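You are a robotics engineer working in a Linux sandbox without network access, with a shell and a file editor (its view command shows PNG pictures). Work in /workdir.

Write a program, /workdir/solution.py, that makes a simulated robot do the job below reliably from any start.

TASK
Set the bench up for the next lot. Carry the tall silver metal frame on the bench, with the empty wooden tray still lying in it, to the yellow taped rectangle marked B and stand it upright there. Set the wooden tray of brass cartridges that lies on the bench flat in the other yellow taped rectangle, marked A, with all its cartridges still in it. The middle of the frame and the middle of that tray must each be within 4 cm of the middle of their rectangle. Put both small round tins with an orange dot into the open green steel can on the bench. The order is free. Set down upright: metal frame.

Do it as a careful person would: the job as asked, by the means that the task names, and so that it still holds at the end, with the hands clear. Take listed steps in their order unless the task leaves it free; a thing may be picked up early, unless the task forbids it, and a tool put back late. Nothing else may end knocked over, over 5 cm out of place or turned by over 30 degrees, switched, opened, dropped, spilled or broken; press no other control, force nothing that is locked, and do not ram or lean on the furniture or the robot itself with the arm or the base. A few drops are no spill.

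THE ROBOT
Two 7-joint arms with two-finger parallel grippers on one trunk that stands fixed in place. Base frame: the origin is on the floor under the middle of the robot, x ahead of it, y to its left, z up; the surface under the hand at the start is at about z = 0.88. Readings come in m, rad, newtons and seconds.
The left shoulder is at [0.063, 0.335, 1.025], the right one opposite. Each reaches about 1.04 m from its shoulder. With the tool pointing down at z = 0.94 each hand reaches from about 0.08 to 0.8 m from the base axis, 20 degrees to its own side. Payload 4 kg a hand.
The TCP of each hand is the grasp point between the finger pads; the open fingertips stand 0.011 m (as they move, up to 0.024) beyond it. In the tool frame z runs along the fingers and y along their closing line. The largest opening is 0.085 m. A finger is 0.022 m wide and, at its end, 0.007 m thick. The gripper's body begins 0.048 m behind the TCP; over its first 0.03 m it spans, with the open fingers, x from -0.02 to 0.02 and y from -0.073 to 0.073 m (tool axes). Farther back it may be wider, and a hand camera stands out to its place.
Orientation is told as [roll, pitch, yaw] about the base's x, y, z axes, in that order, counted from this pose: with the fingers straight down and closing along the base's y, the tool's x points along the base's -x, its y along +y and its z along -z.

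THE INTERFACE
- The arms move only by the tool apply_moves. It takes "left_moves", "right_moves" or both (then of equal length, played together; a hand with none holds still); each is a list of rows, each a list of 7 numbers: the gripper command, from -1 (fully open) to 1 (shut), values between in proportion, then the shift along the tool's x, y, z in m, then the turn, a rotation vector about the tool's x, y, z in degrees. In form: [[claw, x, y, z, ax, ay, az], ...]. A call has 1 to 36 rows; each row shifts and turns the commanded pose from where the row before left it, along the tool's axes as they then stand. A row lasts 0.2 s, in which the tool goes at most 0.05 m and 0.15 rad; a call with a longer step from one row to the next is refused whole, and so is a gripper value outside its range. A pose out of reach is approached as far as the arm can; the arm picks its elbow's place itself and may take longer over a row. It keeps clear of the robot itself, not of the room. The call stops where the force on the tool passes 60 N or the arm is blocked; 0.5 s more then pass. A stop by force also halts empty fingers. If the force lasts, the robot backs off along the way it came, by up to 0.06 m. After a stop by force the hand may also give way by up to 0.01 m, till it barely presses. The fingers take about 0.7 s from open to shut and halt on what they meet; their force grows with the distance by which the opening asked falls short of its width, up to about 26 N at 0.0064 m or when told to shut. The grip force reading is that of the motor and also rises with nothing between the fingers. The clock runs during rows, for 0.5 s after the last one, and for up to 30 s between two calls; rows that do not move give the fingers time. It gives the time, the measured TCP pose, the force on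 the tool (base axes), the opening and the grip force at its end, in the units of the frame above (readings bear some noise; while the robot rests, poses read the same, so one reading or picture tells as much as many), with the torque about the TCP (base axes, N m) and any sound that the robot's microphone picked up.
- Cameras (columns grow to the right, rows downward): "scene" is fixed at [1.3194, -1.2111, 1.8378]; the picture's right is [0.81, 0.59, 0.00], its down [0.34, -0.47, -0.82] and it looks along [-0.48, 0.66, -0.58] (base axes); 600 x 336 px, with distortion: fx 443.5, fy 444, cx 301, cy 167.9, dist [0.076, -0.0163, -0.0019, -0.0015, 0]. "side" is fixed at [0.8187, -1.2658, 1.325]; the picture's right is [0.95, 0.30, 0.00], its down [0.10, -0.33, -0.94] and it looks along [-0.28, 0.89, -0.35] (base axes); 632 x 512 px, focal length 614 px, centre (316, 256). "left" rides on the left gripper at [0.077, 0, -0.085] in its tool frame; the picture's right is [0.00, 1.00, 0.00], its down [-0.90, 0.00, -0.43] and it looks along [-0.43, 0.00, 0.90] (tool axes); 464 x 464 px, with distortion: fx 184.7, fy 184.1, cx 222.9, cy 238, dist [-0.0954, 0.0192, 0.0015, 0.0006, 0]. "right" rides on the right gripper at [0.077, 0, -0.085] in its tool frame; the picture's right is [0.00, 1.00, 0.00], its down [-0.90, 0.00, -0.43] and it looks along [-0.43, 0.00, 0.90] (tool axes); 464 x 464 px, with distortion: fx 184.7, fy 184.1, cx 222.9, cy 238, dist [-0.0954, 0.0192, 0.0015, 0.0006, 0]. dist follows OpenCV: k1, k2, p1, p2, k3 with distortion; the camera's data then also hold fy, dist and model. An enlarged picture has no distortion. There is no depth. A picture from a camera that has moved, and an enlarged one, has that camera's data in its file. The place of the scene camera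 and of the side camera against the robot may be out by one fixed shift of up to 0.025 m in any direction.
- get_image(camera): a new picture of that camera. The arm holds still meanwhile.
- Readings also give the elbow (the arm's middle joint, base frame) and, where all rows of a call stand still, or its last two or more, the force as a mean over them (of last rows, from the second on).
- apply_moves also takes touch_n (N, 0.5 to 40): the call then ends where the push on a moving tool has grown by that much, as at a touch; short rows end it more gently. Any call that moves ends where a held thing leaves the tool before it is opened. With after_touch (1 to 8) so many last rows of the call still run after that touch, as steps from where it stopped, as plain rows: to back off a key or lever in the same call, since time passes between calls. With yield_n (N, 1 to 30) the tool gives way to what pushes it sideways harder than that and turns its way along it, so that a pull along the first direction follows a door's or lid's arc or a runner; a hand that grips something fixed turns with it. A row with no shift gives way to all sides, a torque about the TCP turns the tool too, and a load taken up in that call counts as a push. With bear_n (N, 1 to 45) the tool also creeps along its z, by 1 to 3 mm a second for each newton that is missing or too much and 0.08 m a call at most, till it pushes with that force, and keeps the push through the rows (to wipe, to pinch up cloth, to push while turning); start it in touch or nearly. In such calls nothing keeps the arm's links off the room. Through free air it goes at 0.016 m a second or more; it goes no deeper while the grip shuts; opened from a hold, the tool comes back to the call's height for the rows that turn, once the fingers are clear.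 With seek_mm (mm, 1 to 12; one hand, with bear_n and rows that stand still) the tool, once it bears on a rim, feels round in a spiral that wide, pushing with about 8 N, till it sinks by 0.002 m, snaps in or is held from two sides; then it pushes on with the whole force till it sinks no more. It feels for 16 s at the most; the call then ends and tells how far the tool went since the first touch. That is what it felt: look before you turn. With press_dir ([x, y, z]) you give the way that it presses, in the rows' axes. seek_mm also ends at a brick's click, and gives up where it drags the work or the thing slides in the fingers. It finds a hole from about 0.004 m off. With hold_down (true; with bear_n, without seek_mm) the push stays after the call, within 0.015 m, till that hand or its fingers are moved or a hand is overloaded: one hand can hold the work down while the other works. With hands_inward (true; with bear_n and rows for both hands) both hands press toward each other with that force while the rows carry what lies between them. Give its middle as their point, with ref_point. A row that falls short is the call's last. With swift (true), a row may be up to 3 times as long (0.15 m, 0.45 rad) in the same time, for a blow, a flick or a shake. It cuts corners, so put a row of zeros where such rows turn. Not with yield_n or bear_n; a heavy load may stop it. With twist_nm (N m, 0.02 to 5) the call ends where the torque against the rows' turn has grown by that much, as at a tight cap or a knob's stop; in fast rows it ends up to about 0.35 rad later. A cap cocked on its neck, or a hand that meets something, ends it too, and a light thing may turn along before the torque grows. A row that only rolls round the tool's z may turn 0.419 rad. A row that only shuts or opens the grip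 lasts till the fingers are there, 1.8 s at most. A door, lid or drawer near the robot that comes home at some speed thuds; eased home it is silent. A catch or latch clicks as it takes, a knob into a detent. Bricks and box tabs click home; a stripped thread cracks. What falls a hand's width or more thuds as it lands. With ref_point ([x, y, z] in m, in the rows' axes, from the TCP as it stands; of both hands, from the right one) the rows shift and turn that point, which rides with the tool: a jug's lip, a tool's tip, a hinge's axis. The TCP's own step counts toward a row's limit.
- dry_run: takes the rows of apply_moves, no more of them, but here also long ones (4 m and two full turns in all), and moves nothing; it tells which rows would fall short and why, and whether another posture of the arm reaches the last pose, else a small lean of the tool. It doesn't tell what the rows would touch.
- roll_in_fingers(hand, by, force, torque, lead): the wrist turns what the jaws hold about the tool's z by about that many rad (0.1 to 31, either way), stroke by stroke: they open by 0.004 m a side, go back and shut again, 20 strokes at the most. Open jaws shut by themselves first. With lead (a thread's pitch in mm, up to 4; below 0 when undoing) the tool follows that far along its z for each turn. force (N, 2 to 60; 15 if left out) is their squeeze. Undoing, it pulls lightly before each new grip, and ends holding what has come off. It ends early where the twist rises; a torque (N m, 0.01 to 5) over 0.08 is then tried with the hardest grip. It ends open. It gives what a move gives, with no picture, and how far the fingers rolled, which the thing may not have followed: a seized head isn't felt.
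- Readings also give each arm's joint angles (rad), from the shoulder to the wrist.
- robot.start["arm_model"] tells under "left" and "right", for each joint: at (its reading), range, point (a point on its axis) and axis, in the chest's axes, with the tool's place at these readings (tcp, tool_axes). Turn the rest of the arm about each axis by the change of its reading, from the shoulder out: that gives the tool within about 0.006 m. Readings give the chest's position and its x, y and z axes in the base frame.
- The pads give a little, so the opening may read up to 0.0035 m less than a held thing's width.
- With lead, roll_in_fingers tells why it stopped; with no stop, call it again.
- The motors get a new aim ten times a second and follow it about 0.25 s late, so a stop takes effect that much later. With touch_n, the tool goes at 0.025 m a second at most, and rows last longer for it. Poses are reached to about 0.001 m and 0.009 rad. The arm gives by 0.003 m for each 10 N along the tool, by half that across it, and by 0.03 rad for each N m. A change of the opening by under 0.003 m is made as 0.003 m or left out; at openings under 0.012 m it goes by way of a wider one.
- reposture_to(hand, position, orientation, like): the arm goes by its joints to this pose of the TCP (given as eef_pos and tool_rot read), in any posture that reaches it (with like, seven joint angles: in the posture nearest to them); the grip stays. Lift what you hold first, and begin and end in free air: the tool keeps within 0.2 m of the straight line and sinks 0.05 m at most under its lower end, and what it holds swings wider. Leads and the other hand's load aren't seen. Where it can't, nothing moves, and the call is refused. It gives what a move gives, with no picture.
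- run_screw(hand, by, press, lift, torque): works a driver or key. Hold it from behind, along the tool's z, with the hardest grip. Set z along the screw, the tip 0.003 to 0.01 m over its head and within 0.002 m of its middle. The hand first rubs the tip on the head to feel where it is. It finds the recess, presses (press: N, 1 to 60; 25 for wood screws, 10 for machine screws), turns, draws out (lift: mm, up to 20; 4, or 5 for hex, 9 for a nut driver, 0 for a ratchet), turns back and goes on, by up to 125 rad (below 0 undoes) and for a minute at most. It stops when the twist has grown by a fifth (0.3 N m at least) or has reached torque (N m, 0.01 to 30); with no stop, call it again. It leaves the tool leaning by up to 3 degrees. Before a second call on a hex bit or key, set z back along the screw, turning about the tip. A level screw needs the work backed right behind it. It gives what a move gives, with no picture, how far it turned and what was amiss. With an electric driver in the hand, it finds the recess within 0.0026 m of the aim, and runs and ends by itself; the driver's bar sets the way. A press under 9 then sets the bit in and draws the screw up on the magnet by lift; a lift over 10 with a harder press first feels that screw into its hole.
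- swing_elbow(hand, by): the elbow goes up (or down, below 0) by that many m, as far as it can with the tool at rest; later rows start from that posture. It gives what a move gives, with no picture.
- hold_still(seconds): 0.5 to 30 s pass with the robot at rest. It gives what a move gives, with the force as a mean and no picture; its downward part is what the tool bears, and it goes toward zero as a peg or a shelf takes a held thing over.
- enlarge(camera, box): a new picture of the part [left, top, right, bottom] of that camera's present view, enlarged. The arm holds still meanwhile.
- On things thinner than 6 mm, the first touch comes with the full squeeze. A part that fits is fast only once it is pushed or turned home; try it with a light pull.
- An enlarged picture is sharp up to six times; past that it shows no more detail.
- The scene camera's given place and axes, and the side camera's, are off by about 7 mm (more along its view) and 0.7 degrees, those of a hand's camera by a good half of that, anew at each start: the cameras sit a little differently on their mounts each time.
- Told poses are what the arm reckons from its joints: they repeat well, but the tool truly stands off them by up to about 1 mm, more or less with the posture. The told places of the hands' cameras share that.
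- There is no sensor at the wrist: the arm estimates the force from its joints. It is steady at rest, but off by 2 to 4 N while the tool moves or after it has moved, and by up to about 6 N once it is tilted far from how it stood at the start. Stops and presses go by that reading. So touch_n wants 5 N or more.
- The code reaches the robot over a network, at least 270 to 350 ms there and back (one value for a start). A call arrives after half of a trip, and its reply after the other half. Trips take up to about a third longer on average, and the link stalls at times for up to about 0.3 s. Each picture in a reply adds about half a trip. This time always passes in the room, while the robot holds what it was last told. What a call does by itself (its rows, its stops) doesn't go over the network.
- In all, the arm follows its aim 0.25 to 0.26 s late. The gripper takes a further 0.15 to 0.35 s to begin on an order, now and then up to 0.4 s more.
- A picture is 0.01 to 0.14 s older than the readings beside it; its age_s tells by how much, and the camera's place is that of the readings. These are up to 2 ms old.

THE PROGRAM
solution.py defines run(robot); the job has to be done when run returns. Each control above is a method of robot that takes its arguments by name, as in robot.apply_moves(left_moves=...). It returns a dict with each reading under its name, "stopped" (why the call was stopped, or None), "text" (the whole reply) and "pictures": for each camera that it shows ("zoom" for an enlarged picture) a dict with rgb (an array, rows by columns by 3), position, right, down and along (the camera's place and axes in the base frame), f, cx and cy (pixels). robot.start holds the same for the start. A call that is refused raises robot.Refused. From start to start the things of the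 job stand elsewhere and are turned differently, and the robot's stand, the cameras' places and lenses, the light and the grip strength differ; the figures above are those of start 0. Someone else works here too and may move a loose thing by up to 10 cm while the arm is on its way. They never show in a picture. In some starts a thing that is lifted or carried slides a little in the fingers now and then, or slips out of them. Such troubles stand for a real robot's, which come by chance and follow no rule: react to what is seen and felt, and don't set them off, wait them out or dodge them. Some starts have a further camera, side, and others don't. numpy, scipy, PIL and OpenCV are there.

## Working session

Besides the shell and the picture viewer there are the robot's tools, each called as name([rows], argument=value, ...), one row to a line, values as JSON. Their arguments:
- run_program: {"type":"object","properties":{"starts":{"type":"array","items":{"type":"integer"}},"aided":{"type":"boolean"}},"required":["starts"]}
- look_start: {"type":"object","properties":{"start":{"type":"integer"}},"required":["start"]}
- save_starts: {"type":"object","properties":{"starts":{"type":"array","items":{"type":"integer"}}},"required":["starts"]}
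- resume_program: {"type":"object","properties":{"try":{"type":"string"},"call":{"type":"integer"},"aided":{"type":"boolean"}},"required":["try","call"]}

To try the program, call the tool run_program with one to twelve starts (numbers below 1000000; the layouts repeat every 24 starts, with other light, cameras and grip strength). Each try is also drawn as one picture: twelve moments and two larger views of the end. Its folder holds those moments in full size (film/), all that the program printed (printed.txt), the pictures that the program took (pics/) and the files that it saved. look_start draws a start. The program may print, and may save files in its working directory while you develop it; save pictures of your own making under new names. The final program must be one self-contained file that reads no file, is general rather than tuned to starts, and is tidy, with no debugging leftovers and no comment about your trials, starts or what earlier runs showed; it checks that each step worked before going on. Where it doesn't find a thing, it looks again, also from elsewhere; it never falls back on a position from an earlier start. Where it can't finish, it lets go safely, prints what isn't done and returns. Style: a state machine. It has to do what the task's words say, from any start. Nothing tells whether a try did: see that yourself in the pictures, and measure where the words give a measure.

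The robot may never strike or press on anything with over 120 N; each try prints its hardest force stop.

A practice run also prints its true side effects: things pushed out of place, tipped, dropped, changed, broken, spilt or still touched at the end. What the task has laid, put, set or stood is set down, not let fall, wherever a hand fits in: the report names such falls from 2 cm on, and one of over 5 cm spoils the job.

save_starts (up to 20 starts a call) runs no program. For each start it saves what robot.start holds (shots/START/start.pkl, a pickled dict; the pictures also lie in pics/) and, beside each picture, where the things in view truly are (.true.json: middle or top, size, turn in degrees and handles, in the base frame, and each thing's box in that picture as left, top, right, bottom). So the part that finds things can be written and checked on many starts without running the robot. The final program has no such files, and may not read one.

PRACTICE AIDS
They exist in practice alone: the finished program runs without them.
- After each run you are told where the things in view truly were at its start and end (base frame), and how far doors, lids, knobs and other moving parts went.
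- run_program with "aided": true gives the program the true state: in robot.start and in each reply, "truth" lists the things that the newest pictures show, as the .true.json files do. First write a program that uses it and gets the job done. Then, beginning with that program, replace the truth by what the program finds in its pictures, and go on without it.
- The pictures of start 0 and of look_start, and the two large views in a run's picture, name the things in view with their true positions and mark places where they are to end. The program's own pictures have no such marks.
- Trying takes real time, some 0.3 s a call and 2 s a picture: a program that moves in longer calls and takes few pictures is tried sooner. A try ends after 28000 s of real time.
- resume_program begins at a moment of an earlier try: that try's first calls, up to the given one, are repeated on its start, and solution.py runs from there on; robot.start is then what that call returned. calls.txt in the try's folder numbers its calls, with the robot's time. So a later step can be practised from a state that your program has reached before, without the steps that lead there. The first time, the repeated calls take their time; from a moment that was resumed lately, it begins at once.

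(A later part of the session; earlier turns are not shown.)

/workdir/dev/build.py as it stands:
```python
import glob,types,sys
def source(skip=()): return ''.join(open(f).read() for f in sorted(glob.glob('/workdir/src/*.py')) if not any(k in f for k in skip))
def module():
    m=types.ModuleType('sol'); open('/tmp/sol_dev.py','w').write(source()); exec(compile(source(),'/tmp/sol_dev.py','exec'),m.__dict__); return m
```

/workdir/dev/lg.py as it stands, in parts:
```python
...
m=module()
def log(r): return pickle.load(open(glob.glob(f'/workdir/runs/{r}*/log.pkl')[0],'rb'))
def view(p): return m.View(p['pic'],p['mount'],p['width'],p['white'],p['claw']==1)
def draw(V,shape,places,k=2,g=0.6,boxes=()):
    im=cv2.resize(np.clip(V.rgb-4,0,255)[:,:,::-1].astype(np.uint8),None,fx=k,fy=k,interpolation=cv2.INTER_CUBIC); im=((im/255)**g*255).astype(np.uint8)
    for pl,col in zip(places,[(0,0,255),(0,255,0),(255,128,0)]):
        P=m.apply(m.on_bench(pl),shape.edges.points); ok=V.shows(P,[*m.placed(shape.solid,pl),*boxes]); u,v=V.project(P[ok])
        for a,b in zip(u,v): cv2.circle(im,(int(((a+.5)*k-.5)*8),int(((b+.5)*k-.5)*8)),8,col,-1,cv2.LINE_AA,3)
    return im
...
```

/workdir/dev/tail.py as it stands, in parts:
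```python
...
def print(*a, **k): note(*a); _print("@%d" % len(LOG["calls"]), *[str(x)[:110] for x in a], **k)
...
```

```bash
cd /workdir && cat src/50_handling.py src/55_entry.py src/60_hand.py
```

```text
# ------------------------------------------------------------------------------------------ planning

# A way to move a thing: take it by `grip` (the tool's pose in the thing's axes) and lead it via a place to a goal.
# The hand may be tilted about its x while it stands off, and straightens as it closes in.
Option = namedtuple("Option", "grip via goal cost tilt", defaults=[0.0])
Plan = namedtuple("Plan", "cost hand style start option posture")

# How a thing is handled: the jaws come `opening` wide from `standoff` away, and then read `width` on it.
Style = namedtuple("Style", "thing shape model opening standoff width lift")
TIN_PICK = Style("tin", TIN_SHAPE, TIN, 0.072, 0.11, 0.051, 0.0)
FRAME_TURN = Style("frame", FRAME_SHAPE, FRAME, OPEN, 0.07, 0.064, 0.024)
FRAME_CARRY = Style("frame", FRAME_SHAPE, FRAME, OPEN, 0.11, 0.057, 0.024)
TRAY_SLIDE = Style("tray", TRAY_SHAPE, TRAY, 0.026, 0.1, 0.004, 0.0)

LONGEST_LEVER = 0.162       # with the frame on a longer one, a joint of the wrist gives way


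def course(start, option, steps=10):
    """The places that a thing passes through, turning the shorter way on each leg."""
    corners = np.array([start, option.via, option.goal], float)
    corners[:, 2] = np.unwrap(corners[:, 2])
    return polyline(corners, steps)


def stood_off(grip, style, tilt, shares):
    """Tool poses on the way to a grip: at a share of 1 the hand stands off, at 0 it is there."""
    return drawn_back(grip, style.standoff * np.asarray(shares)) @ turn("x", np.multiply.outer(tilt, shares))


def plan_handling(hand, style, start, options, obstacles):
    """The options that this hand can carry out, as plans, the best first."""
    if not options:
        return []
    arm, fingers = hand.arm, hand_spheres(style.opening)
    things = np.array([[*on_bench([start] * 4), *on_bench(course(start, option), style.lift), *on_bench([option.goal] * 4)]
                       for option in options])
    backoff = np.concatenate([np.linspace(1, 0, 4), np.zeros(things.shape[1] - 8), np.linspace(0, 1, 4)])
    grips = things @ np.array([option.grip for option in options])[:, None]
    paths = stood_off(grips, style, [option.tilt for option in options], backoff)
    costs = np.array([option.cost for option in options], float)
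    if style is not TIN_PICK:
        outline = outline_points(FRAME_HULL if style.thing == "frame" else style.model)
        room = np.array([distances(apply(way, outline), obstacles).min((1, 2)) for way in things[:, 4:-4]])
        fits = (room >= np.minimum(room[:, :1] - 0.002, 0.012)).all(1)
        costs += np.where(fits, 0.02 / np.maximum(room[:, 2:].min(1), 0.008), np.inf)

    # Options that begin at the same tool pose share the postures for it.
    _, firsts, beginnings = np.unique(paths[:, 0].reshape(-1, 16), axis=0, return_index=True, return_inverse=True)
    tries = min(150, 1500 // len(firsts))
    postures, reached = arm.solve(paths[firsts, 0], tries, hand.posture)
    distinct = np.unique(np.round(postures / 0.1), axis=0, return_index=True)[1]
    distinct = distinct[reached[distinct]]
    if style.lift and len(distinct):
        ways, _ = arm.track(postures[distinct], paths[firsts[distinct // tries], :4])
        distinct = distinct[arm.wrist_lever(ways[:, -1], things[0, 0, :3, 3]) < LONGEST_LEVER]
    chosen, postures_chosen = np.nonzero((beginnings.reshape(-1, 1) == distinct // tries) & np.isfinite(costs)[:, None])
    if not len(chosen):
        return []
    kept = np.random.default_rng(0).permutation(len(chosen))[:2500]
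    chosen = chosen[kept]
    ways, follows = arm.track(postures[distinct[postures_chosen[kept]]], paths[chosen])
    costs = costs[chosen] + 0.15 / (np.abs(arm.slack(ways).min(1)) + 0.1) + 0.08 * np.abs(ways[:, 0] - hand.posture).sum(1)
    if style.lift:
        lever = arm.wrist_lever(ways[:, 4:-4], things[chosen, 4:-4, :3, 3]).max(1)
        follows &= lever < LONGEST_LEVER
        costs += 40 * np.maximum(lever - 0.12, 0)
    follows &= arm.elbow_up(ways[:, -1])

    plans, body = [], fingers[fingers[:, 2] < -0.04]
    for k in (k for k in np.argsort(costs) if follows[k]):
        room = arm.clearance(ways[k], fingers, obstacles).min()
        middles, radii = arm.spheres(ways[k], body)
        own_room = (distances(apply(np.linalg.inv(things[chosen[k]]), middles), style.model).min(2) - radii).min()
        if min(room, own_room + 0.002, arm.clearance(ways[k], body, [BENCH_SLAB]).min()) > 0.004:
            plans.append(Plan(costs[k] + 0.03 / min(room, 0.05), hand, style, start, options[chosen[k]], ways[k, 0]))
            if len(plans) == 120:
                break
    return by_cost([plans])


def by_cost(lists_of_plans):
    return sorted((plan for plans in lists_of_plans for plan in plans), key=lambda plan: plan.cost)


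def tin_options(tin):
    """Jaws round the tin, their tips just over the bench: upright, or leaning where there is no room."""
    options = []
    for spin, lean in product(np.radians(np.arange(0, 360, 15)), np.radians([0, 18])):
        tips = tool_pose([0, 0, 0.003 + 0.011 * np.sin(lean)], heading(spin, lean - np.pi / 2), heading(spin))
        options.append(Option(drawn_back(tips, fingertip_reach(2 * TIN_RADIUS)), tin, tin, 5 * lean))
    return options


def frame_carry_options(start, spot, side):
    """A level hand over and under the block, which reaches far.

    The wrist bears the frame only while the hand points across the bench, in line with the forearm,
    so the hand enters the frame at an angle and leaves it a little askew in the rectangle.
    """
    options = []
    for face, camera, angle in product(SIDES, SIDES, np.radians([-22, -14, 0, 14, 22])):
        along = face * np.pi / 2 + angle
        if not 0.45 < -side * wrap(start[2] + along) < 1.95:
            continue
        middle = [-face * 0.013 * np.sign(angle) * (angle / 0.384) ** 2, 0, BLOCK_HEIGHT]
        grip = drawn_back(tool_pose(middle, heading(along), heading(along + camera * np.pi / 2)), 0.007 + 0.012 * abs(angle))
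        for skew, aside in product(np.radians([14, 20, 26, 32, 40]), (0, 0.014)):
            goal = spot + [0, -aside, -side * skew - face * np.pi / 2]
            swing = wrap(goal[2] - start[2])
            vias = [goal - [back, across, share * swing]
                    for (back, across), share in product(((0.16, 0.04), (0.08, 0.08), (0.24, 0.14)), (0.15, 0.6))]
            effort = 3 * skew + 40 * aside + 3 * angle ** 2
            options += [Option(grip, via, goal, effort + 2 * (apart(start, via) + apart(via, goal)))
                        for via in vias + [goal - [*(goal - start)[:2] / 2, swing / 2]]]
    return options


def frame_turn_options(start, spot):
    """A hand from above, to stand the frame where and how a level hand can take it."""
    options = []
    stands = [start[:2], *(spot[:2] - offset for offset in product((0.38, 0.3, 0.22), (0.05, 0.15, 0.25)))]
    for stand, yaw, camera, lean, tilt in product(stands, np.radians([-50, -30, 30, 45]), SIDES, (0.15, 0.42), (-0.28, 0, 0.28)):
        pads = tool_pose([0, 0, BLOCK_HEIGHT + 0.002], [camera * np.sin(lean), 0, -np.cos(lean)], np.array([camera, 0, 0]))
        goal = np.array([*stand, start[2] + wrap(yaw - start[2], np.pi)])
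        effort = 3 * apart(start, goal) + 0.3 * abs(goal[2] - start[2]) + 0.5 * (yaw > 0) + abs(tilt)
        options.append(Option(drawn_back(pads, 0.003), (start + goal) / 2, goal, effort, tilt))
    return options


def tray_options(start, spot):
    """A pinch on the middle of the wall at the tray's -x, where the gap between two bullets admits a finger."""
    options = []
    for side, camera, lean, skew, detour in product(SIDES, SIDES, np.radians([-30, -15, 0, 15, 30]), (0, 0.2),
                                                    ((0, 0), (0.06, -0.12), (-0.1, 0))):
        tips = tool_pose([TRAY_WALL / 2 - TRAY_HALF[0], 0, 0.0085 + 0.011 * abs(np.sin(lean))],
                         [0, np.sin(lean), -np.cos(lean)], np.array([0, camera, 0]))
        goal = spot + [0, 0, skew + side * np.pi / 2]
        swing = wrap(goal[2] - start[2])
        via = [*((start[:2] + goal[:2]) / 2 + detour), start[2] + swing / 2]
        effort = 2 * abs(lean) + 0.7 * abs(swing) + 6 * skew + 3 * np.hypot(*detour)
        options.append(Option(drawn_back(tips, fingertip_reach(0)), np.array(via), goal, effort))
    return options


class CanEntry:
    """The way of a hand down into the can, with the most room to the walls and the lid."""

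    HEIGHTS = BENCH + np.array([0.235, 0.155, 0.085])       # of the tin at the corners of the way
    RELEASE_WIDTH = 0.061

    def __init__(self, arm, can, tin_in_tool, obstacles, tins_inside):
        self.arm, self.can, self.tin_in_tool = arm, can, tin_in_tool
        self.hand = np.vstack([hand_spheres(self.RELEASE_WIDTH), tin_spheres(tin_in_tool)])
        self.walls = placed(CAN_WALLS, can)
        self.around = placed([CAN_LID, *CAN_LID_FITTINGS], can) + obstacles
        self.floor = placed([span((-0.3, 0.3), (-0.3, 0.3), (-0.2, CAN_FLOOR))], can)
        self.floor += placed([Box(pose([*tin[:2], 0]), np.array([0.012, 0.012, 0]), 0.018) for tin in tins_inside], can)

    def tin_at(self, postures):
        return (self.arm.tool(postures) @ self.tin_in_tool)[..., :3, 3]

    def gaps(self, postures):
        """The distances of every sphere from the walls, from what stands around and from the floor."""
        middles, radii = self.arm.spheres(postures, self.hand)
        return [(distances(middles, boxes).min(2) - radii).reshape(postures.shape[:-1] + (-1,))
                for boxes in (self.walls, self.around, self.floor)]

    def strain(self, postures):
        """Residuals that grow as anything comes close or a joint nears its limit."""
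        walls, around, floor = self.gaps(postures)
        nearness = -np.concatenate([walls / 0.005, around / 0.008, (floor - 0.001) / 0.0015], -1)
        beyond = np.maximum(self.arm.low - postures, postures - self.arm.high) + 0.1
        terms = [np.exp(np.minimum(nearness, 0)) + np.maximum(nearness, 0), 10 * np.maximum(beyond, 0)]
        return np.concatenate(terms, -1).reshape(len(postures), -1)

    def drop(self, postures):
        """How far the tin's middle sinks when it is let go."""
        return self.tin_at(postures)[..., 2] - (BENCH + CAN_FLOOR + TIN_HEIGHT / 2)

    def end_residuals(self, postures):
        inside = apply(np.linalg.inv(on_bench(self.can)), self.tin_at(postures))
        drop = self.drop(postures)
        return np.column_stack([self.strain(postures), 20 * drop, 80 * np.maximum(drop - 0.014, 0),
                                500 * np.maximum(drop - 0.034, 0),
                                200 * np.maximum(np.abs(inside[:, :2]) - [0.12, 0.05], 0)])

    def way_residuals(self, ways):
        corners = ways.reshape(len(ways), 4, 7)
        legs = np.diff(corners, axis=1)
        between = corners[:, :-1, None] + np.array([0, 1 / 3, 2 / 3])[:, None] * legs[:, :, None]
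        idle = np.linalg.svd(self.arm.jacobian(corners[:, :-1] + legs / 2)[0])[2][:, 6].reshape(legs.shape)
        swivel = idle * (idle * legs).sum(2, keepdims=True)         # rows of tool moves cannot swing the elbow
        return np.column_stack([self.end_residuals(corners[:, -1]), 0.6 * self.strain(between),
                                100 * (self.tin_at(corners[:, :-1])[..., 2] - self.HEIGHTS),
                                0.8 * legs.reshape(len(ways), -1), 30 * swivel.reshape(len(ways), -1)])

    def search(self, near):
        """The four corner postures of the best way, from above the rim to the floor."""
        end = on_bench(self.can)[:3, 3] + [-0.03, 0, 0.04]
        targets = [tool_pose(end, [0.4, lean, -1], heading(spin))
                   for lean in (-0.3, 0.3) for spin in np.radians([-135, -45, 45, 135])]
        guesses, _ = self.arm.solve(np.array(targets), 5, near)
        guesses[:, :3] = [(-0.4 * side, 1.2, -1.5 * side) for side in np.resize((1, 1, 0, -1, -1), len(guesses))]
        for _ in range(15):
            guesses = self.arm.step(guesses, np.repeat(targets, 5, 0), 1e-3)[0]
        guesses[:, ::2] = wrap(guesses[:, ::2])
        ends, costs = minimise(self.end_residuals, guesses, 50)
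        ends = ends[np.argsort(costs + 0.02 * np.abs(ends - near).sum(1))[:6]]
        corners = [ends]
        for height in self.HEIGHTS[::-1]:
            tools = self.arm.tool(corners[0])
            rise = (height - self.tin_at(corners[0])[:, 2]) / np.maximum(-tools[:, 2, 2], 0.5)
            targets, postures = drawn_back(tools, rise), corners[0]
            for _ in range(5):
                postures = self.arm.step(postures, targets, 1e-3)[0]
            corners.insert(0, postures)
        return self.refine(np.stack(corners, 1))

    def refine(self, ways):
        return minimise(self.way_residuals, np.reshape(ways, (-1, 28)), 45)[0][0].reshape(4, 7)

    def room(self, way):
        """The least room on a way, to the walls and to what stands around."""
        walls, around, _ = self.gaps(polyline(way, 8))
        return float(walls.min()), float(around.min())


# ----------------------------------------------------------------------------------------- the robot

class Hand:
    """One arm with its gripper and its camera. A move that is stopped or refused raises a Setback."""

    FINGERS_DOWN = np.diag([-1.0, 1.0, -1.0])

    def __init__(self, robot, readings, name):
        self.robot, self.readings, self.name = robot, readings, name
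        self.side = 1 if name == "left" else -1
        self.arm = Arm(robot.start, name)
        self.aim, self.claw = self.tool, -1.0               # what the robot was last told
        self.mount_error, self.white = np.eye(4), None
        self.view = None                                    # the last picture from the present pose

    def reading(self, name):
        return np.array(self.readings[self.name + "_" + name])

    @property
    def tool(self):
        return pose(self.reading("eef_pos"), Rotation.from_euler("xyz", self.reading("tool_rot")).as_matrix() @ self.FINGERS_DOWN)

    @property
    def posture(self):
        return self.reading("joint angles")

    @property
    def width(self):
        return float(self.reading("gripper_width"))

    @property
    def upward_force(self):
        return float(self.reading("contact_force")[2])

    def holds(self, style):
        return self.claw == 1 and abs(self.width - style.width) < (0.003 if style is TRAY_SLIDE else 0.006)

    def command(self, control, **arguments):
        self.view = None
        try:
            reply = control(**arguments)
        except self.robot.Refused as refusal:
            raise Setback(f"the robot refused a move ({refusal})") from None
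        self.readings.update(reply)
        trouble = reply["stopped"] or next((key for key in reply if "out of reach" in key), None)
        if trouble:
            self.aim = self.tool
            raise (Touch if "as much as was asked" in trouble else Setback)(trouble)

    def follow(self, targets, step=0.025, **guard):
        """Lead the tool through poses, by at most `step` in each row."""
        rows = []
        for target in np.reshape(targets, (-1, 4, 4)):
            axes = self.aim[:3, :3]
            shift, swing = target[:3, 3] - self.aim[:3, 3], vector_of(axes.T @ target[:3, :3])
            count = int(max(np.linalg.norm(shift), np.linalg.norm(swing) / 4) / step) + 1
            rows += [[self.claw, *(shift @ axes @ rotation_of(swing * k / count) / count), *np.degrees(swing / count)]
                     for k in range(count)]
            self.aim = target
        for first in range(0, len(rows), 36):
            self.command(self.robot.apply_moves, **{self.name + "_moves": np.array(rows[first:first + 36]).tolist()}, **guard)

    def open_to(self, width):
        claw = float(np.clip(1 - 2 * width / OPEN, -1, 1))
        if claw != self.claw:
            self.claw = claw
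            self.command(self.robot.apply_moves, **{self.name + "_moves": [[claw, 0, 0, 0, 0, 0, 0]]})

    def shut(self):
        self.open_to(0)

    def travel(self, posture, obstacles, load=np.empty((0, 4)), allowed=None):
        """Go to a posture by a free way."""
        spheres = np.vstack([hand_spheres(self.width), load])
        way = self.arm.route(self.posture, posture, spheres, [*obstacles, BENCH_SLAB], allowed)
        if way is None:
            raise Setback("there is no free way for the arm")
        for start, end in zip(way[:-1], way[1:]):
            for stop in np.linspace(start, end, 1 + int(np.ceil((np.abs(end - start).max() - 0.01) / 0.8)))[1:]:
                self.reposture(stop)
                if np.abs(self.posture - stop).max() > 0.5:
                    raise Setback("the arm has taken another posture than the one planned")

    def reposture(self, posture):
        self.aim = self.arm.tool(posture)
        angles = Rotation.from_matrix(self.aim[:3, :3] @ self.FINGERS_DOWN).as_euler("xyz")
        try:
            self.command(self.robot.reposture_to, hand=self.name, position=self.aim[:3, 3].tolist(),
                         orientation=angles.tolist(), like=posture.tolist())
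        except Setback:
            self.aim = self.tool
            raise

    def set_elbow(self, posture):
        """Swing the elbow to the height that it has in this posture, where it stands out to the side."""
        rise = self.arm.chain(posture)[0][0, 3, 2] - self.arm.chain(self.posture)[0][0, 3, 2]
        if abs(rise) > 0.004:
            self.command(self.robot.swing_elbow, hand=self.name, by=float(rise))

    def picture(self):
        return self.robot.get_image(camera=self.name)["pictures"][self.name]

    def look(self):
        if self.view is None:
            self.view = View(self.picture(), self.mount_error, self.width, self.white, self.claw == 1)
            self.white = self.view.white
        return self.view

    def enlarge(self, point, radius):
        """An enlarged view of what lies within `radius` of a point."""
        view = self.look()
        size = np.array(view.rgb.shape[1::-1])
        half = np.clip(1.15 * radius * view.pixels_per_metre(point), size.min() / 14, size.min() / 2)
        middle = np.clip(view.project(np.asarray(point)), half, size - half)
        box = np.round([*(middle - half), *(middle + half)]).astype(int).tolist()
        picture = self.robot.enlarge(camera=self.name, box=box)["pictures"]["zoom"]
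        return View(picture, self.mount_error, self.width, self.white, self.claw == 1)

    def viewpoint(self, target, sights, obstacles):
        """The handiest posture that shows the target along one of the sights (azimuth, elevation, distance)."""
        tools = [tool_pose(target - distance * heading(*angles), heading(*angles), heading(angles[0], angles[1] + 1))
                 @ pose(-CAMERA_MOUNT[:3, 3]) for *angles, distance in sights]
        postures, reached = self.arm.solve(np.array(tools), 10, self.posture)
        room = self.arm.clearance(postures, hand_spheres(OPEN), [*obstacles, BENCH_SLAB])
        costs = np.abs(postures - self.posture).sum(1) + 0.5 * (np.arange(len(postures)) // 10)
        usable = reached & (room > 0.04)
        return postures[usable][np.argmin(costs[usable])] if usable.any() else None
```

```bash
cd /workdir && cat src/70_scene.py src/80_job.py
```

```text
# ----------------------------------------------------------------------------------------- the bench

class Scene:
    """What the pictures have shown of the bench. What has not been found is None."""

    TINS = 2
    TOLERANCE = 0.022           # of a thing's middle from that of its rectangle

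    def __init__(self, hands):
        self.hands, self.views = hands, []
        self.rectangles, self.spots = None, None            # as found, the left one first; by their letters
        self.tray = self.frame = self.can = None
        self.tins = []                                      # on the bench
        self.tins_in_can = []                               # points in the can's axes
        self.can_views = []                                 # close views of the can where it stands now

    def obstacles(self, without=None):
        """Boxes round everything that is known to stand on the bench, but for the thing at the place `without`."""
        things = [(FITTINGS, self.rectangles and self.rectangles[0] * [1, 1, 0]), (TRAY, self.tray), (FRAME, self.frame),
                  (CAN, self.can), *((TIN, tin) for tin in self.tins)]
        return TRUNK + [box for model, place in things if place is not None and place is not without for box in placed(model, place)]

    def screens(self, without=None):
        """Boxes round what hides other things from a camera."""
        things = [(FRAME_HULL, self.frame), ([CAN_BODY, CAN_LID], self.can), (TRAY, self.tray)]
        return [box for model, place in things if place is not None and place is not without for box in placed(model, place)]

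    def missing(self):
        found = {"rectangles": self.spots, "tray": self.tray, "frame": self.frame, "can": self.can}
        names = [name for name, place in found.items() if place is None]
        return names + ["tins"] * (len(self.tins) + len(self.tins_in_can) < self.TINS)

    def in_place(self, thing, letter):
        return thing is not None and bool(self.spots) and apart(thing, self.spots[letter]) < self.TOLERANCE

    def not_done(self):
        checks = {"the frame is not seen standing in B": self.in_place(self.frame, "B"),
                  "the tray of cartridges is not seen lying in A": self.in_place(self.tray, "A"),
                  "not both tins are seen in the can": len(self.tins_in_can) >= self.TINS and not self.tins}
        return [text for text, holds in checks.items() if not holds]

    def begin_survey(self):
        self.tray = self.frame = self.can = None
        self.tins, self.views = [], []

    def update(self):
        """Add what the hands' cameras show now, and search all views for what is still missing."""
        self.views += [hand.look() for hand in self.hands]
        if self.frame is None or self.tray is None:
            self.locate_frame_and_tray()
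        if self.can is None:
            self.locate_can()
        if self.spots is None:
            self.locate_spots()
        self.locate_tins()

    def close_ups(self, place, radius, height=0.03):
        """Enlarged views of a place, from those cameras that show most of it, the nearer one first."""
        middle = on_bench(place, height)[:3, 3]
        hiding = [box for box in self.screens() if distances(middle - [0, 0, 0.015], [box]) > 0]
        for hand in sorted(self.hands, key=lambda hand: apart(hand.tool[:, 3], place)):
            if hand.look().shows(middle + 0.5 * radius * RING, hiding).mean() > 0.4:
                yield hand.enlarge(middle, radius)

    def locate_frame_and_tray(self):
        self.tray = None
        tray = find_tray(self.views)
        frame = find_frame(self.views, tray.place)
        self.frame = frame.place if frame.quality > 0.26 else None
        hiding = self.screens()
        for view in self.close_ups(tray.place, 0.16):
            place, quality = fit(TRAY_SHAPE, [view], tray.place, 0.024, 0.14, hiding)
            end = fuller_end(view, place)
            if quality > 0.35 and abs(end) > 0.15:
                self.tray = place + [0, 0, np.pi * (end < 0)]
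                return

    def locate_can(self):
        can = find_can(self.views, self.screens())
        self.can = can.place if can.quality > 0.35 else None

    def locate_spots(self):
        self.rectangles = find_spots(self.views)
        for spot, other in permutations(self.rectangles or [], 2):
            for view in self.close_ups(spot, 0.19, 0):
                letter = read_letter(view, spot)
                if letter:
                    self.spots = {letter: spot, "A" if letter == "B" else "B": other}
                    return

    def locate_tins(self):
        hiding, views = self.screens(), self.views[-len(self.hands):]
        dots = find_dots(views, (0.68, 0.05), (0.4, 0.8), hiding)
        if self.rectangles:
            area = placed([BENCH_AREA], self.rectangles[0] * [1, 1, 0])
            dots = [dot for dot in dots if distances(on_bench(dot.place)[:3, 3], area) < 0]
        dots.sort(key=lambda dot: -fit(TIN_SHAPE, views, dot.place, 0.008, 0, hiding).quality - dot.quality)
        for rank, dot in enumerate(dots[:5]):
            if (rank == 0 or "tins" in self.missing()) and all(apart(dot.place, tin) > 0.04 for tin in self.tins):
                for view in self.close_ups(dot.place, 0.07, TIN_HEIGHT):
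                    found = find_tins([view], dot.place, (0.02, 0.02), hiding)
                    if found:
                        self.tins.append(found[0].place)
                        break

    def note_tins_in_can(self, view):
        for point in find_tins_in_can(view, self.can):
            if all(apart(point, known) > 0.04 for known in self.tins_in_can):
                self.tins_in_can.append(point)


# --------------------------------------------------------------------------------- the state machine

class Job:
    """Each state is a method that returns the next state; a Setback in any of them leads to `recover`."""

    # Postures high over the bench, alike for both arms. The first one shows nearly all of it.
    OVERLOOKS = np.array([(-0.05, -0.26, -0.26, 0.91, 0.07, 1.84, -0.18), (-0.7, -0.3, -0.1, 1.0, -0.1, 1.9, 0.8),
                          (0.3, -0.1, 0.0, 0.8, 0.2, 1.9, -0.9), (-0.5, 0.0, -0.1, 0.8, 0.3, 1.8, 0.9)])
    PARKED = np.array([-1.05, -0.26, -0.26, 0.91, 0.07, 1.84, -0.18])
    MOST_PLANS, MOST_SETBACKS = 24, 30
    TOUCH = 10                  # N, at which a guarded move ends
    BORNE = 12                  # N, the least that a hand feels of the frame's weight

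    def __init__(self, robot):
        readings = dict(robot.start)
        self.robot, self.hands = robot, [Hand(robot, readings, name) for name in ("left", "right")]
        self.scene = Scene(self.hands)
        self.plan = None            # the piece of work under way
        self.place = None           # where its thing was last seen
        self.grip = None            # the tool's pose in the axes of the thing, while it holds it
        self.way_out = []           # tool poses that lead the working hand back into free air
        self.entry_way = None       # postures that lead it into the can
        self.begun, self.failed = [], []        # plans
        self.can_searched = False

    def run(self):
        state, setbacks = self.calibrate, 0
        while state:
            try:
                state = state()
            except Setback as setback:
                print(f"Setback in {state.__name__}: {setback}")
                setbacks += 1
                state = self.recover if setbacks < self.MOST_SETBACKS else self.finish

    # States that look and decide

    def calibrate(self):
        """The open fingers show how each camera sits on its hand."""
        for hand in self.hands:
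            self.travel(hand, self.OVERLOOKS[0])
            hand.mount_error, _ = find_mount_error([self.robot.start["pictures"][hand.name], hand.picture()])
        return self.survey

    def survey(self):
        """Look the bench over, from further places as long as something is missing."""
        self.plan, scene = None, self.scene
        for count, overlook in enumerate(self.OVERLOOKS):
            for hand in self.hands:
                self.travel(hand, overlook)
                hand.open_to(OPEN)
            if count == 0:
                scene.begin_survey()
            scene.update()
            if not scene.missing():
                return self.choose
        return self.search_can if "tins" in scene.missing() and scene.can is not None and not self.can_searched else self.choose

    def search_can(self):
        """A tin that is nowhere on the bench may be in the can."""
        hand, scene = self.hand_for_can(), self.scene
        self.can_searched = True
        self.travel(self.other(hand), self.PARKED)
        for azimuth, along in product((0, 0.9, -0.9), (0, -0.1, 0.1)):
            target = apply(on_bench(scene.can), [[along, 0, 0]])[0] - 0.08 * heading(azimuth)
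            posture = hand.viewpoint(target, list(product([azimuth], (-1.4, -1.2), (0.5, 0.42))), self.obstacles(hand))
            if posture is not None and "tins" in scene.missing():
                self.travel(hand, posture)
                scene.note_tins_in_can(hand.look())
        return self.survey

    def choose(self):
        """The tins go first, while there is the most room round the can."""
        if len(self.begun) < self.MOST_PLANS:
            for planner in (self.plan_tin, self.plan_frame, self.plan_tray):
                plans = planner()
                if plans:
                    self.plan = plans[0]
                    self.begun.append(self.plan)
                    self.travel(self.other(self.plan.hand), self.PARKED)
                    return self.measure_can if self.plan.style is TIN_PICK else self.approach
        return self.finish

    def measure_can(self):
        """The hand only just fits into the can, so look at it from close by and from two sides."""
        hand, scene = self.plan.hand, self.scene
        if scene.can_views and self.refit_can(scene.can_views):
            return self.approach
        rim = on_bench(scene.can, CAN_RIM)[:3, 3]
        scene.can_views = []
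        for azimuths in ((0.9, 1.2, 0.6), (-0.1, -0.4, -0.7, 0.2)):
            posture = hand.viewpoint(rim, list(product(azimuths, (-0.7, -0.45), (0.38, 0.46))), self.obstacles(hand))
            if posture is not None:
                self.travel(hand, posture)
                scene.can_views.append(hand.look())
        if scene.can_views and not self.refit_can(scene.can_views):
            raise Setback("the can is not where the survey showed it")
        return self.approach

    # States that move things

    def approach(self):
        hand = self.plan.hand
        hand.open_to(self.plan.style.opening)
        self.travel(hand, self.plan.posture)
        if self.plan.style is FRAME_CARRY:
            hand.set_elbow(self.plan.posture)
        return self.grasp

    def grasp(self):
        """Close in by stages, with a new look at the thing before each, and a last one before the jaws shut."""
        hand, style, option = self.plan.hand, self.plan.style, self.plan.option
        self.place = self.plan.start
        for shares in ((1, 0.55), (0.55, 0)):
            self.place = self.relocate(0.02)
            grip = on_bench(self.place) @ option.grip
            self.way_out = stood_off(grip, style, option.tilt, np.linspace(0, 1, 5))
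            hand.follow(stood_off(grip, style, option.tilt, shares), touch_n=self.TOUCH)
        if apart(self.relocate(0.008), self.place) > 0.009:
            raise Setback(f"the {style.thing} is no longer between the jaws")
        hand.shut()
        self.check_hold()
        self.grip = option.grip
        return {"tin": self.bring_tin, "frame": self.carry_frame, "tray": self.slide_tray}[style.thing]

    def bring_tin(self):
        hand, scene = self.plan.hand, self.scene
        scene.tins = [tin for tin in scene.tins if tin is not self.plan.start]
        self.can_searched = False
        self.leave()
        self.check_hold()
        self.entry_way = self.can_entry().search(hand.posture)
        self.travel_with_tin(self.entry_way[0])
        return self.lower_tin

    def lower_tin(self):
        """Down into the can, let go just over its floor, and look on the way out that the tin lies there."""
        hand, scene = self.plan.hand, self.scene
        if not self.refit_can([hand.look()]):
            raise Setback("the can has been moved")
        entry = self.can_entry()
        self.entry_way = entry.refine(self.entry_way)
        path = hand.arm.tool(polyline(self.entry_way, 4))
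        self.way_out = path[::-1]
        try:
            hand.follow(path, touch_n=self.TOUCH)
        except Touch:
            if entry.drop(hand.posture) > max(0.018, entry.drop(self.entry_way[-1]) + 0.005):
                raise
        self.check_hold()
        hand.open_to(entry.RELEASE_WIDTH)
        self.grip = None
        for share in (0.5, 1):
            self.leave(share)
            scene.note_tins_in_can(hand.look())
        return self.survey

    def return_tin(self):
        """Take a tin that cannot go into the can now back to where it lay."""
        hand = self.plan.hand
        self.leave()
        self.travel_with_tin(self.plan.posture)
        self.way_out = stood_off(on_bench(self.place) @ self.grip, TIN_PICK, 0, np.linspace(0, 1, 5))
        with suppress(Touch):
            hand.follow(self.way_out[::-1], touch_n=self.TOUCH)
        return self.let_go

    def carry_frame(self):
        """Lift the frame just clear of the bench, and feel after every short leg that the hand still bears it."""
        hand = self.plan.hand
        path = on_bench(course(self.place, self.plan.option), self.plan.style.lift) @ self.grip
        unloaded = hand.upward_force
        for count, leg in enumerate(np.split(path, range(1, len(path), 4))):
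            if count:
                hand.follow(leg, 0.012, touch_n=1.5 * self.TOUCH)
            else:
                hand.follow(leg, 0.005)
            self.check_hold()
            if unloaded - hand.upward_force < self.BORNE:
                raise Setback("the hand does not bear the frame's weight")
        return self.put_down

    def slide_tray(self):
        """The tray is too heavy to be lifted by a wall, so it stays flat on the bench all the way."""
        self.plan.hand.follow(on_bench(course(self.place, self.plan.option)) @ self.grip, 0.01, touch_n=2 * self.TOUCH)
        self.check_hold()
        return self.put_down

    def put_down(self):
        """Lower the frame or the tray where it is, till the bench bears it."""
        hand, style = self.plan.hand, self.plan.style
        thing = hand.aim @ np.linalg.inv(self.grip)
        place = np.array([*thing[:2, 3], np.arctan2(thing[1, 0], thing[0, 0])])
        standing, self.grip = on_bench(place) @ self.grip, None
        self.way_out = stood_off(standing, style, self.plan.option.tilt, np.linspace(0, 1, 5))
        setattr(self.scene, style.thing, place)
        if style.lift and hand.holds(style):
            with suppress(Touch):
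                hand.follow(pose([0, 0, -0.002]) @ standing, 0.004, touch_n=35)
        return self.let_go

    def let_go(self):
        hand, style = self.plan.hand, self.plan.style
        self.grip = None
        if hand.claw == 1:
            hand.open_to(CanEntry.RELEASE_WIDTH if style is TIN_PICK else style.opening)
        self.leave()
        return self.survey

    # States that end things

    def recover(self):
        """Set down what is held and get clear; the survey then shows how things stand."""
        if self.plan is None:
            return self.survey
        self.failed.append(self.plan)
        if self.grip is None:
            return self.let_go
        if self.plan.style is not TIN_PICK:
            return self.put_down
        return self.return_tin if self.plan.hand.holds(TIN_PICK) else self.let_go

    def finish(self):
        for hand in self.hands:
            with suppress(Setback):
                hand.open_to(OPEN)
        for text in self.scene.not_done():
            print("Not done:", text)
        if not self.scene.not_done():
            print("The bench is set up.")

    # Planning

    def plans(self, hand, style, start, options, thing):
        """Plans to move `thing` from `start`, where it stands or will stand. What has failed before counts against them."""
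        obstacles = self.scene.obstacles(thing) + self.other(hand).arm.as_obstacles(self.PARKED)
        failed = [plan.posture for plan in self.failed if plan.hand is hand and plan.style is style and apart(plan.start, start) < 0.015]
        return [plan._replace(cost=plan.cost + sum(np.abs(plan.posture - posture).max() < 0.35 for posture in failed))
                for plan in plan_handling(hand, style, start, options, obstacles)]

    def plan_tin(self):
        if self.scene.can is None:
            return []
        return by_cost(self.plans(self.hand_for_can(), TIN_PICK, tin, tin_options(tin), tin) for tin in self.scene.tins)

    def plan_frame(self):
        """Straight to B if a level hand can take the frame well as it stands; else first to where one can."""
        frame, spots = self.scene.frame, self.scene.spots
        if frame is None or not spots or self.scene.in_place(frame, "B"):
            return []

        def carries(start):
            return by_cost(self.plans(hand, FRAME_CARRY, start, frame_carry_options(start, spots["B"], hand.side), frame)
                           for hand in self.hands)

        best = carries(frame)[:1]
        if best and best[0].cost < 7 + 2 * sum(plan.style is FRAME_TURN for plan in self.begun):
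            return best
        turns = by_cost(self.plans(hand, FRAME_TURN, frame, frame_turn_options(frame, spots["B"]), frame) for hand in self.hands)
        stands = {}
        for plan in turns:
            stands.setdefault(tuple(plan.option.goal), plan)
        for plan in stands.values():
            onward = carries(plan.option.goal)
            if onward:
                best = by_cost([best, [plan._replace(cost=onward[0].cost + 1)]])
                if onward[0].cost < 6:
                    break
        return best

    def plan_tray(self):
        tray, spots = self.scene.tray, self.scene.spots
        if tray is None or not spots or self.scene.in_place(tray, "A"):
            return []
        return by_cost(self.plans(hand, TRAY_SLIDE, tray, tray_options(tray, spots["A"]), tray) for hand in self.hands)

    def can_entry(self):
        scene = self.scene
        around = [box for box in scene.obstacles(scene.can) if distances(on_bench(scene.can, 0.2)[:3, 3], [box]) < 0.5]
        return CanEntry(self.plan.hand.arm, scene.can, self.tin_in_tool(), around, scene.tins_in_can)

    # Steps that several states share

    def other(self, hand):
        return self.hands[hand is self.hands[0]]

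    def hand_for_can(self):
        return self.hands[int(self.scene.can[1] < 0)]

    def tin_in_tool(self):
        return np.linalg.inv(self.grip) @ pose([0, 0, TIN_HEIGHT / 2])

    def obstacles(self, hand):
        other = self.other(hand)
        return self.scene.obstacles() + other.arm.as_obstacles(other.posture)

    def travel(self, hand, posture):
        hand.travel(posture, self.obstacles(hand))

    def travel_with_tin(self, posture):
        """The tin stays over the bench all the way."""
        hand, nearest = self.plan.hand, min(0.4, self.place[0] - 0.02)
        hand.travel(posture, self.obstacles(hand), tin_spheres(self.tin_in_tool()), lambda points: points[:, 0] > nearest)
        self.check_hold()

    def leave(self, share=1.0):
        """Follow this share of what is left of the way out, from its point nearest to the tool."""
        if len(self.way_out):
            hand = self.plan.hand
            nearest = np.argmin(np.linalg.norm(self.way_out[:, :3, 3] - hand.tool[:3, 3], axis=1))
            last = nearest + int(share * (len(self.way_out) - 1 - nearest))
            hand.follow(self.way_out[nearest + 1:last + 1], 0.015)
            self.way_out = self.way_out[last:] if share < 1 else []

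    def check_hold(self):
        hand, style = self.plan.hand, self.plan.style
        if not hand.holds(style):
            raise Setback(f"the jaws are {hand.width:.3f} m apart, so they do not hold the {style.thing}")

    def relocate(self, reach):
        """Where the working hand's camera shows the thing, within `reach` of where it was."""
        style, view = self.plan.style, self.plan.hand.look()
        if style is TIN_PICK:
            found = find_tins([view], self.place, (reach, reach))
        else:
            found = [fit(style.shape, [view], self.place, reach, 5 * reach)]
        if not found or found[0].quality < 0.3:
            raise Setback(f"the {style.thing} has been moved")
        return found[0].place

    def refit_can(self, views):
        """Whether these views show the can about where it was; they then give its place."""
        scene = self.scene
        place, quality = fit(CAN_SHAPE, views, scene.can, 0.02, 0.09, scene.screens(scene.can))
        if quality < 0.35:
            scene.can_views = []
            return False
        scene.can = place
        return True


def run(robot):
    Job(robot).run()
```

```bash
cd /workdir && cat dev/mk.py dev/tail.py dev/lg.py dev/ed.py dev/replay.py dev/calls.py; ls dev runs | head -100
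```

```text
import sys,re; sys.path.insert(0,'/workdir/dev')
from build import source
s=source()
if 'final' not in sys.argv:
    job=s[s.index('class Job'):]; job=job[job.index('# States that look'):job.index('# Planning')]
    s+='\nSTATES = %r\n'%re.findall(r'def (\w+)\(self\)',job)+open('/workdir/dev/tail.py').read()
if 'notins' in sys.argv: s+='\nJob.plan_tin = lambda self: []\n'
compile(s,'solution.py','exec'); open('/workdir/solution.py','w').write(s); print(len(s.splitlines()),'lines')

# ---- development logging
import pickle, time, traceback
LOG = {"pics": [], "calls": [], "events": []}
NOW = {"state": "", "job": None, "truth": {}}
def _place(t): return np.array([*t.get("centre", t.get("top"))[:2], np.radians(t.get("yaw", 0))])
def _truth(kind):
    T = NOW["truth"]
    if kind == "can":
        t = T.get("can lid")
        if not t: return [_place(t) - [-0.004 * ("centre" in t), 0, np.pi / 2] for n, t in T.items() if "steel can" in n]
        piv, c = np.array(t["pivot"][:2]), np.array(t["centre"][:2]); ax = np.array(t["axis"][:2]); d = unit([ax[1], -ax[0]])
        return [np.array([*(piv - 0.151 * d), np.arctan2(d[1], d[0])])]
    key = {"frame": "metal frame", "tray": "part-filled", "tin": "orange", "A": "taped spot A", "B": "taped spot B", "empty": "empty wooden"}[kind]
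    return [_place(t) for n, t in T.items() if n.startswith(key)]
def _err(kind, p):
    ts = _truth(kind)
    if p is None: return kind + ":None"
    if not ts: return kind + ("" if not NOW["truth"] else ":?")
    t = min(ts, key=lambda t: apart(t, p))
    return "%s(%.0f %.0f" % (kind, *(1e3 * (p[:2] - t[:2]))) + (")" if kind in ("tin", "A", "B") else " %.1f)" % np.degrees(wrap(p[2] - t[2], np.pi if kind == "frame" else 2 * np.pi)))
def note(*a): LOG["events"].append("@%d " % len(LOG["calls"]) + " ".join(map(str, a)))
_print = print
def print(*a, **k): note(*a); _print("@%d" % len(LOG["calls"]), *[str(x)[:110] for x in a], **k)
class Proxy:
    def __init__(s, robot): s.r, s.start, s.Refused = robot, robot.start, robot.Refused; s.note(robot.start)
    def note(s, o):
        for t in o.get("truth") or []: NOW["truth"][t["name"] + (str(np.round(t["centre"], 2)) if "tin" in t["name"] else "")] = t
    def __getattr__(s, name):
        def call(**kw):
            o = getattr(s.r, name)(**kw); s.note(o); job = NOW["job"]
            if o.get("pictures") and job:
                hand = job.hands[kw["camera"] == "right"]; sc = job.scene
                LOG["pics"].append(dict(state=NOW["state"], n=len(LOG["calls"]) + 1, hand=hand.name, zoom=name == "enlarge", pic=next(iter(o["pictures"].values())), width=hand.width, claw=hand.claw,
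                    mount=hand.mount_error, white=hand.white, truth={k: _truth(k) for k in ("frame", "tray", "tin", "can", "A", "B", "empty")}, style=job.plan and (job.plan.style.thing, job.plan.style.width),
                    scene=dict(frame=sc.frame, tray=sc.tray, can=sc.can, tins=list(sc.tins), inside=list(sc.tins_in_can), place=job.place, rectangles=sc.rectangles, spots=sc.spots)))
            LOG["calls"].append((NOW["state"], name, kw, {k: v for k, v in o.items() if k not in ("pictures", "truth")}))
            if o.get("stopped"): note("stop", NOW["state"], o["stopped"])
            if "heard" in o["text"]: print(NOW["state"], [l for l in o["text"].splitlines() if "heard" in l][0][-60:])
            return o
        return call
def _wrap(name):
    f = getattr(Job, name)
    def g(self):
        NOW["state"], NOW["job"] = name, self; note("->", name); r = f(self); sc = self.scene
        if name == "survey": note("survey x%d" % (len(sc.views) // 2), *[_err(k, p) for k, p in [("frame", sc.frame), ("tray", sc.tray), ("can", sc.can)] + [("tin", t) for t in sc.tins]], "in", len(sc.tins_in_can))
        if name == "choose" and self.plan: note("plan", self.plan.style.thing, self.plan.style.width, self.plan.hand.name, "%.1f" % self.plan.cost, np.round(self.plan.start, 3), np.round(self.plan.option.goal, 3))
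        return r
    g.__name__ = name; setattr(Job, name, g)
for _n in STATES: _wrap(_n)
_fit = fit
def fit(shape, views, *a, **k):
    r = _fit(shape, views, *a, **k)
    if NOW["state"] in ("grasp", "measure_can", "lower_tin"):
        note("  fit", _err({id(CAN_SHAPE): "can", id(FRAME_SHAPE): "frame", id(TRAY_SHAPE): "tray"}.get(id(shape), "tin"), r.place), "q%.2f" % r.quality, "views", len(views))
    return r
_refine = CanEntry.refine
def _ref(self, w):
    w = _refine(self, w); note("  entry room", np.round(np.multiply(self.room(w), 1e3)), "drop %.3f" % self.drop(w[-1])); return w
CanEntry.refine = _ref
def run(robot):
    t0 = time.time(); c0 = time.process_time()
    try: Job(Proxy(robot)).run()
    except Exception: _print(traceback.format_exc()[-900:])
    LOG["start"] = robot.start; pickle.dump(LOG, open("log.pkl", "wb")); open("events.txt", "w").write("\n".join(LOG["events"]) + "\n")
    _print("real %.0f cpu %.0f" % (time.time() - t0, time.process_time() - c0))
import sys,pickle,glob,numpy as np,cv2; sys.path.insert(0,'/workdir/dev')
np.set_printoptions(suppress=True,linewidth=200,precision=4)
from build import module; from mont import mont
m=module()
def log(r): return pickle.load(open(glob.glob(f'/workdir/runs/{r}*/log.pkl')[0],'rb'))
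def view(p): return m.View(p['pic'],p['mount'],p['width'],p['white'],p['claw']==1)
def draw(V,shape,places,k=2,g=0.6,boxes=()):
    im=cv2.resize(np.clip(V.rgb-4,0,255)[:,:,::-1].astype(np.uint8),None,fx=k,fy=k,interpolation=cv2.INTER_CUBIC); im=((im/255)**g*255).astype(np.uint8)
    for pl,col in zip(places,[(0,0,255),(0,255,0),(255,128,0)]):
        P=m.apply(m.on_bench(pl),shape.edges.points); ok=V.shows(P,[*m.placed(shape.solid,pl),*boxes]); u,v=V.project(P[ok])
        for a,b in zip(u,v): cv2.circle(im,(int(((a+.5)*k-.5)*8),int(((b+.5)*k-.5)*8)),8,col,-1,cv2.LINE_AA,3)
    return im
def err(p,t,per=2*np.pi): return '(%3.0f %3.0f %4.1f)'%((p[0]-t[0])*1e3,(p[1]-t[1])*1e3,np.degrees(m.wrap(p[2]-t[2],per)))
def sub(f,a,b):
    f='/workdir/'+f; s=open(f).read(); assert s.count(a)==1,(f,a,s.count(a)); open(f,'w').write(s.replace(a,b))
def between(f,a,b,new):
    f='/workdir/'+f; s=open(f).read(); assert s.count(a)==1,(f,a,s.count(a)); i=s.index(a); j=s.index(b,i) if b else len(s); open(f,'w').write(s[:i]+new+s[j:])
"""Replay a logged run offline: the same code gets the same replies; refused calls are shown."""
from lg import *
import types
class Stop(Exception): pass
def replay(r,until,src=None):
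    L=log(r); pics={p['n']:p for p in L['pics']}
    src=src or open('/workdir/solution.py').read(); src=src[:src.index('\nSTATES =')]
    M=types.ModuleType('x'); exec(src,M.__dict__)
    class R:
        start=L['start']; n=0; refused=[]
        class Refused(Exception): pass
        def __getattr__(s,name):
            def call(**kw):
                if s.n>=until: raise Stop
                st,nm,k,o=L['calls'][s.n]
                if nm!=name or (name=='reposture_to' and np.abs(np.subtract(k['like'],kw['like'])).max()>0.02):
                    s.refused.append((s.n,name,kw)); raise s.Refused('x')
                s.n+=1; o=dict(o)
                if s.n in pics: o['pictures']={('zoom' if name=='enlarge' else kw['camera']):pics[s.n]['pic']}
                return o
            return call
    rb=R(); J=M.Job(rb)
    try: J.run()
    except Stop: pass
    return J,rb,L
if __name__=='__main__':
    J,rb,L=replay(sys.argv[1],int(sys.argv[2]))
    for n,name,kw in rb.refused:
        a=J.hands[kw.get('hand')=='right'].arm; q0=np.array(L['calls'][n-1][3][kw['hand']+'_joint angles']); q=np.array(kw['like']); P=a.chain(np.linspace(q0,q,5))[0]
        print(n,np.round(q0,2),np.round(q,2),'tcp',P[-1,7],'elbow-tcp',np.round(P[:,3,2]-P[:,7,2],3),'elbow-wrist',np.round(P[:,3,2]-P[:,5,2],3),np.round(kw['orientation'],2))
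import sys,pickle,glob,numpy as np
np.set_printoptions(suppress=True,linewidth=200)
L=pickle.load(open(glob.glob(f'/workdir/runs/{sys.argv[1]}*/log.pkl')[0],'rb'))
a,b=int(sys.argv[2]),int(sys.argv[3])
for n,(st,name,kw,o) in enumerate(L['calls'],1):
    if a<=n<=b:
        h=kw.get('hand') or kw.get('camera') or ('left' if 'left_moves' in kw else 'right')
        if h+'_eef_pos' in o: print(n,st,name[:5],h[0],len(kw.get(h+'_moves',[])),'t',o['t'],o[h+'_eef_pos'],np.round(o[h+'_tool_rot'],3),'F',o[h+'_contact_force'],'w',o[h+'_gripper_width'],*(['q',np.round(o[h+'_joint angles'],2)] if len(sys.argv)>4 else []),(o['stopped'] or '')[:60])
        else: print(n,st,name,h)
dev:
build.py
calls.py
col.py
e1.py
e2.py
e3.py
e4.py
ed.py
feas.py
kin.py
lg.py
mk.py
mont.py
mounts.pkl
ov.py
par.sh
replay.py
surv.py
t_can.py
t_dims.py
t_fd.py
t_ff.py
t_find.py
t_mount.py
t_plan.py
t_side.py
t_tau.py
t_td.py
t_tin.py
tail.py
truth.py
v1.py
v2.py
vis.py
x_tail.py
xlib.py

runs:
003_start1
004_start1
005_start1
006_start0
006_start19
006_start7
007_start1
007_start10
007_start11
007_start12
007_start13
007_start2
007_start3
007_start4
007_start5
007_start6
007_start8
007_start9
008_start14
008_start15
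008_start16
008_start17
008_start18
008_start20
008_start21
008_start22
008_start23
009_start1
010_start1
011_start1
012_start1
013_start1
014_start1
015_start1
016_start1
016_start2
017_start10
017_start20
017_start7
018_start20
019_start44
```

```bash
cd /workdir && cat > dev/t_tray.py <<'E'
from lg import *
import pickle
out=[]
for r in ('017_start7','017_start20','017_start10'):
    L=log(r)
    for p in L['pics']:
        if p['state']=='grasp' and p['style'] and p['style'][0]=='tray': out.append((r,p))
pickle.dump(out,open('/workdir/dev/traypics.pkl','wb'))
print([(r,p['n']) for r,p in out])
ims=[]
for r,p in out[:4]+out[-2:]:
    V=view(p); ims.append(draw(V,m.TRAY_SHAPE,[p['truth']['tray'][0]],k=1))
cv2.imwrite('/workdir/v/t.png',np.vstack([np.hstack(ims[:3]),np.hstack(ims[3:6])]))
E
python3 dev/t_tray.py
```

```text
[('017_start7', 191), ('017_start7', 193), ('017_start7', 213), ('017_start7', 215), ('017_start7', 217), ('017_start20', 535), ('017_start20', 537), ('017_start20', 539), ('017_start20', 602), ('017_start20', 604), ('017_start20', 606), ('017_start10', 449), ('017_start10', 451), ('017_start10', 453), ('017_start10', 519), ('017_start10', 521), ('017_start10', 523), ('017_start10', 590), ('017_start10', 592), ('017_start10', 594), ('017_start10', 659), ('017_start10', 661), ('017_start10', 663), ('017_start10', 729), ('017_start10', 731), ('017_start10', 733), ('017_start10', 799), ('017_start10', 801), ('017_start10', 803), ('017_start10', 870), ('017_start10', 872), ('017_start10', 874), ('017_start10', 939), ('017_start10', 941), ('017_start10', 943), ('017_start10', 1009), ('017_start10', 1011), ('017_start10', 1013), ('017_start10', 1079), ('017_start10', 1081), ('017_start10', 1083), ('017_start10', 1149), ('017_start10', 1151), ('017_start10',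 1153), ('017_start10', 1216), ('017_start10', 1218), ('017_start10', 1220), ('017_start10', 1287), ('017_start10', 1289), ('017_start10', 1291), ('017_start10', 1360), ('017_start10', 1362), ('017_start10', 1364), ('017_start10', 1430), ('017_start10', 1432), ('017_start10', 1434), ('017_start10', 1501), ('017_start10', 1503), ('017_start10', 1505), ('017_start10', 1571), ('017_start10', 1573), ('017_start10', 1575), ('017_start10', 1641), ('017_start10', 1643), ('017_start10', 1645)]
```

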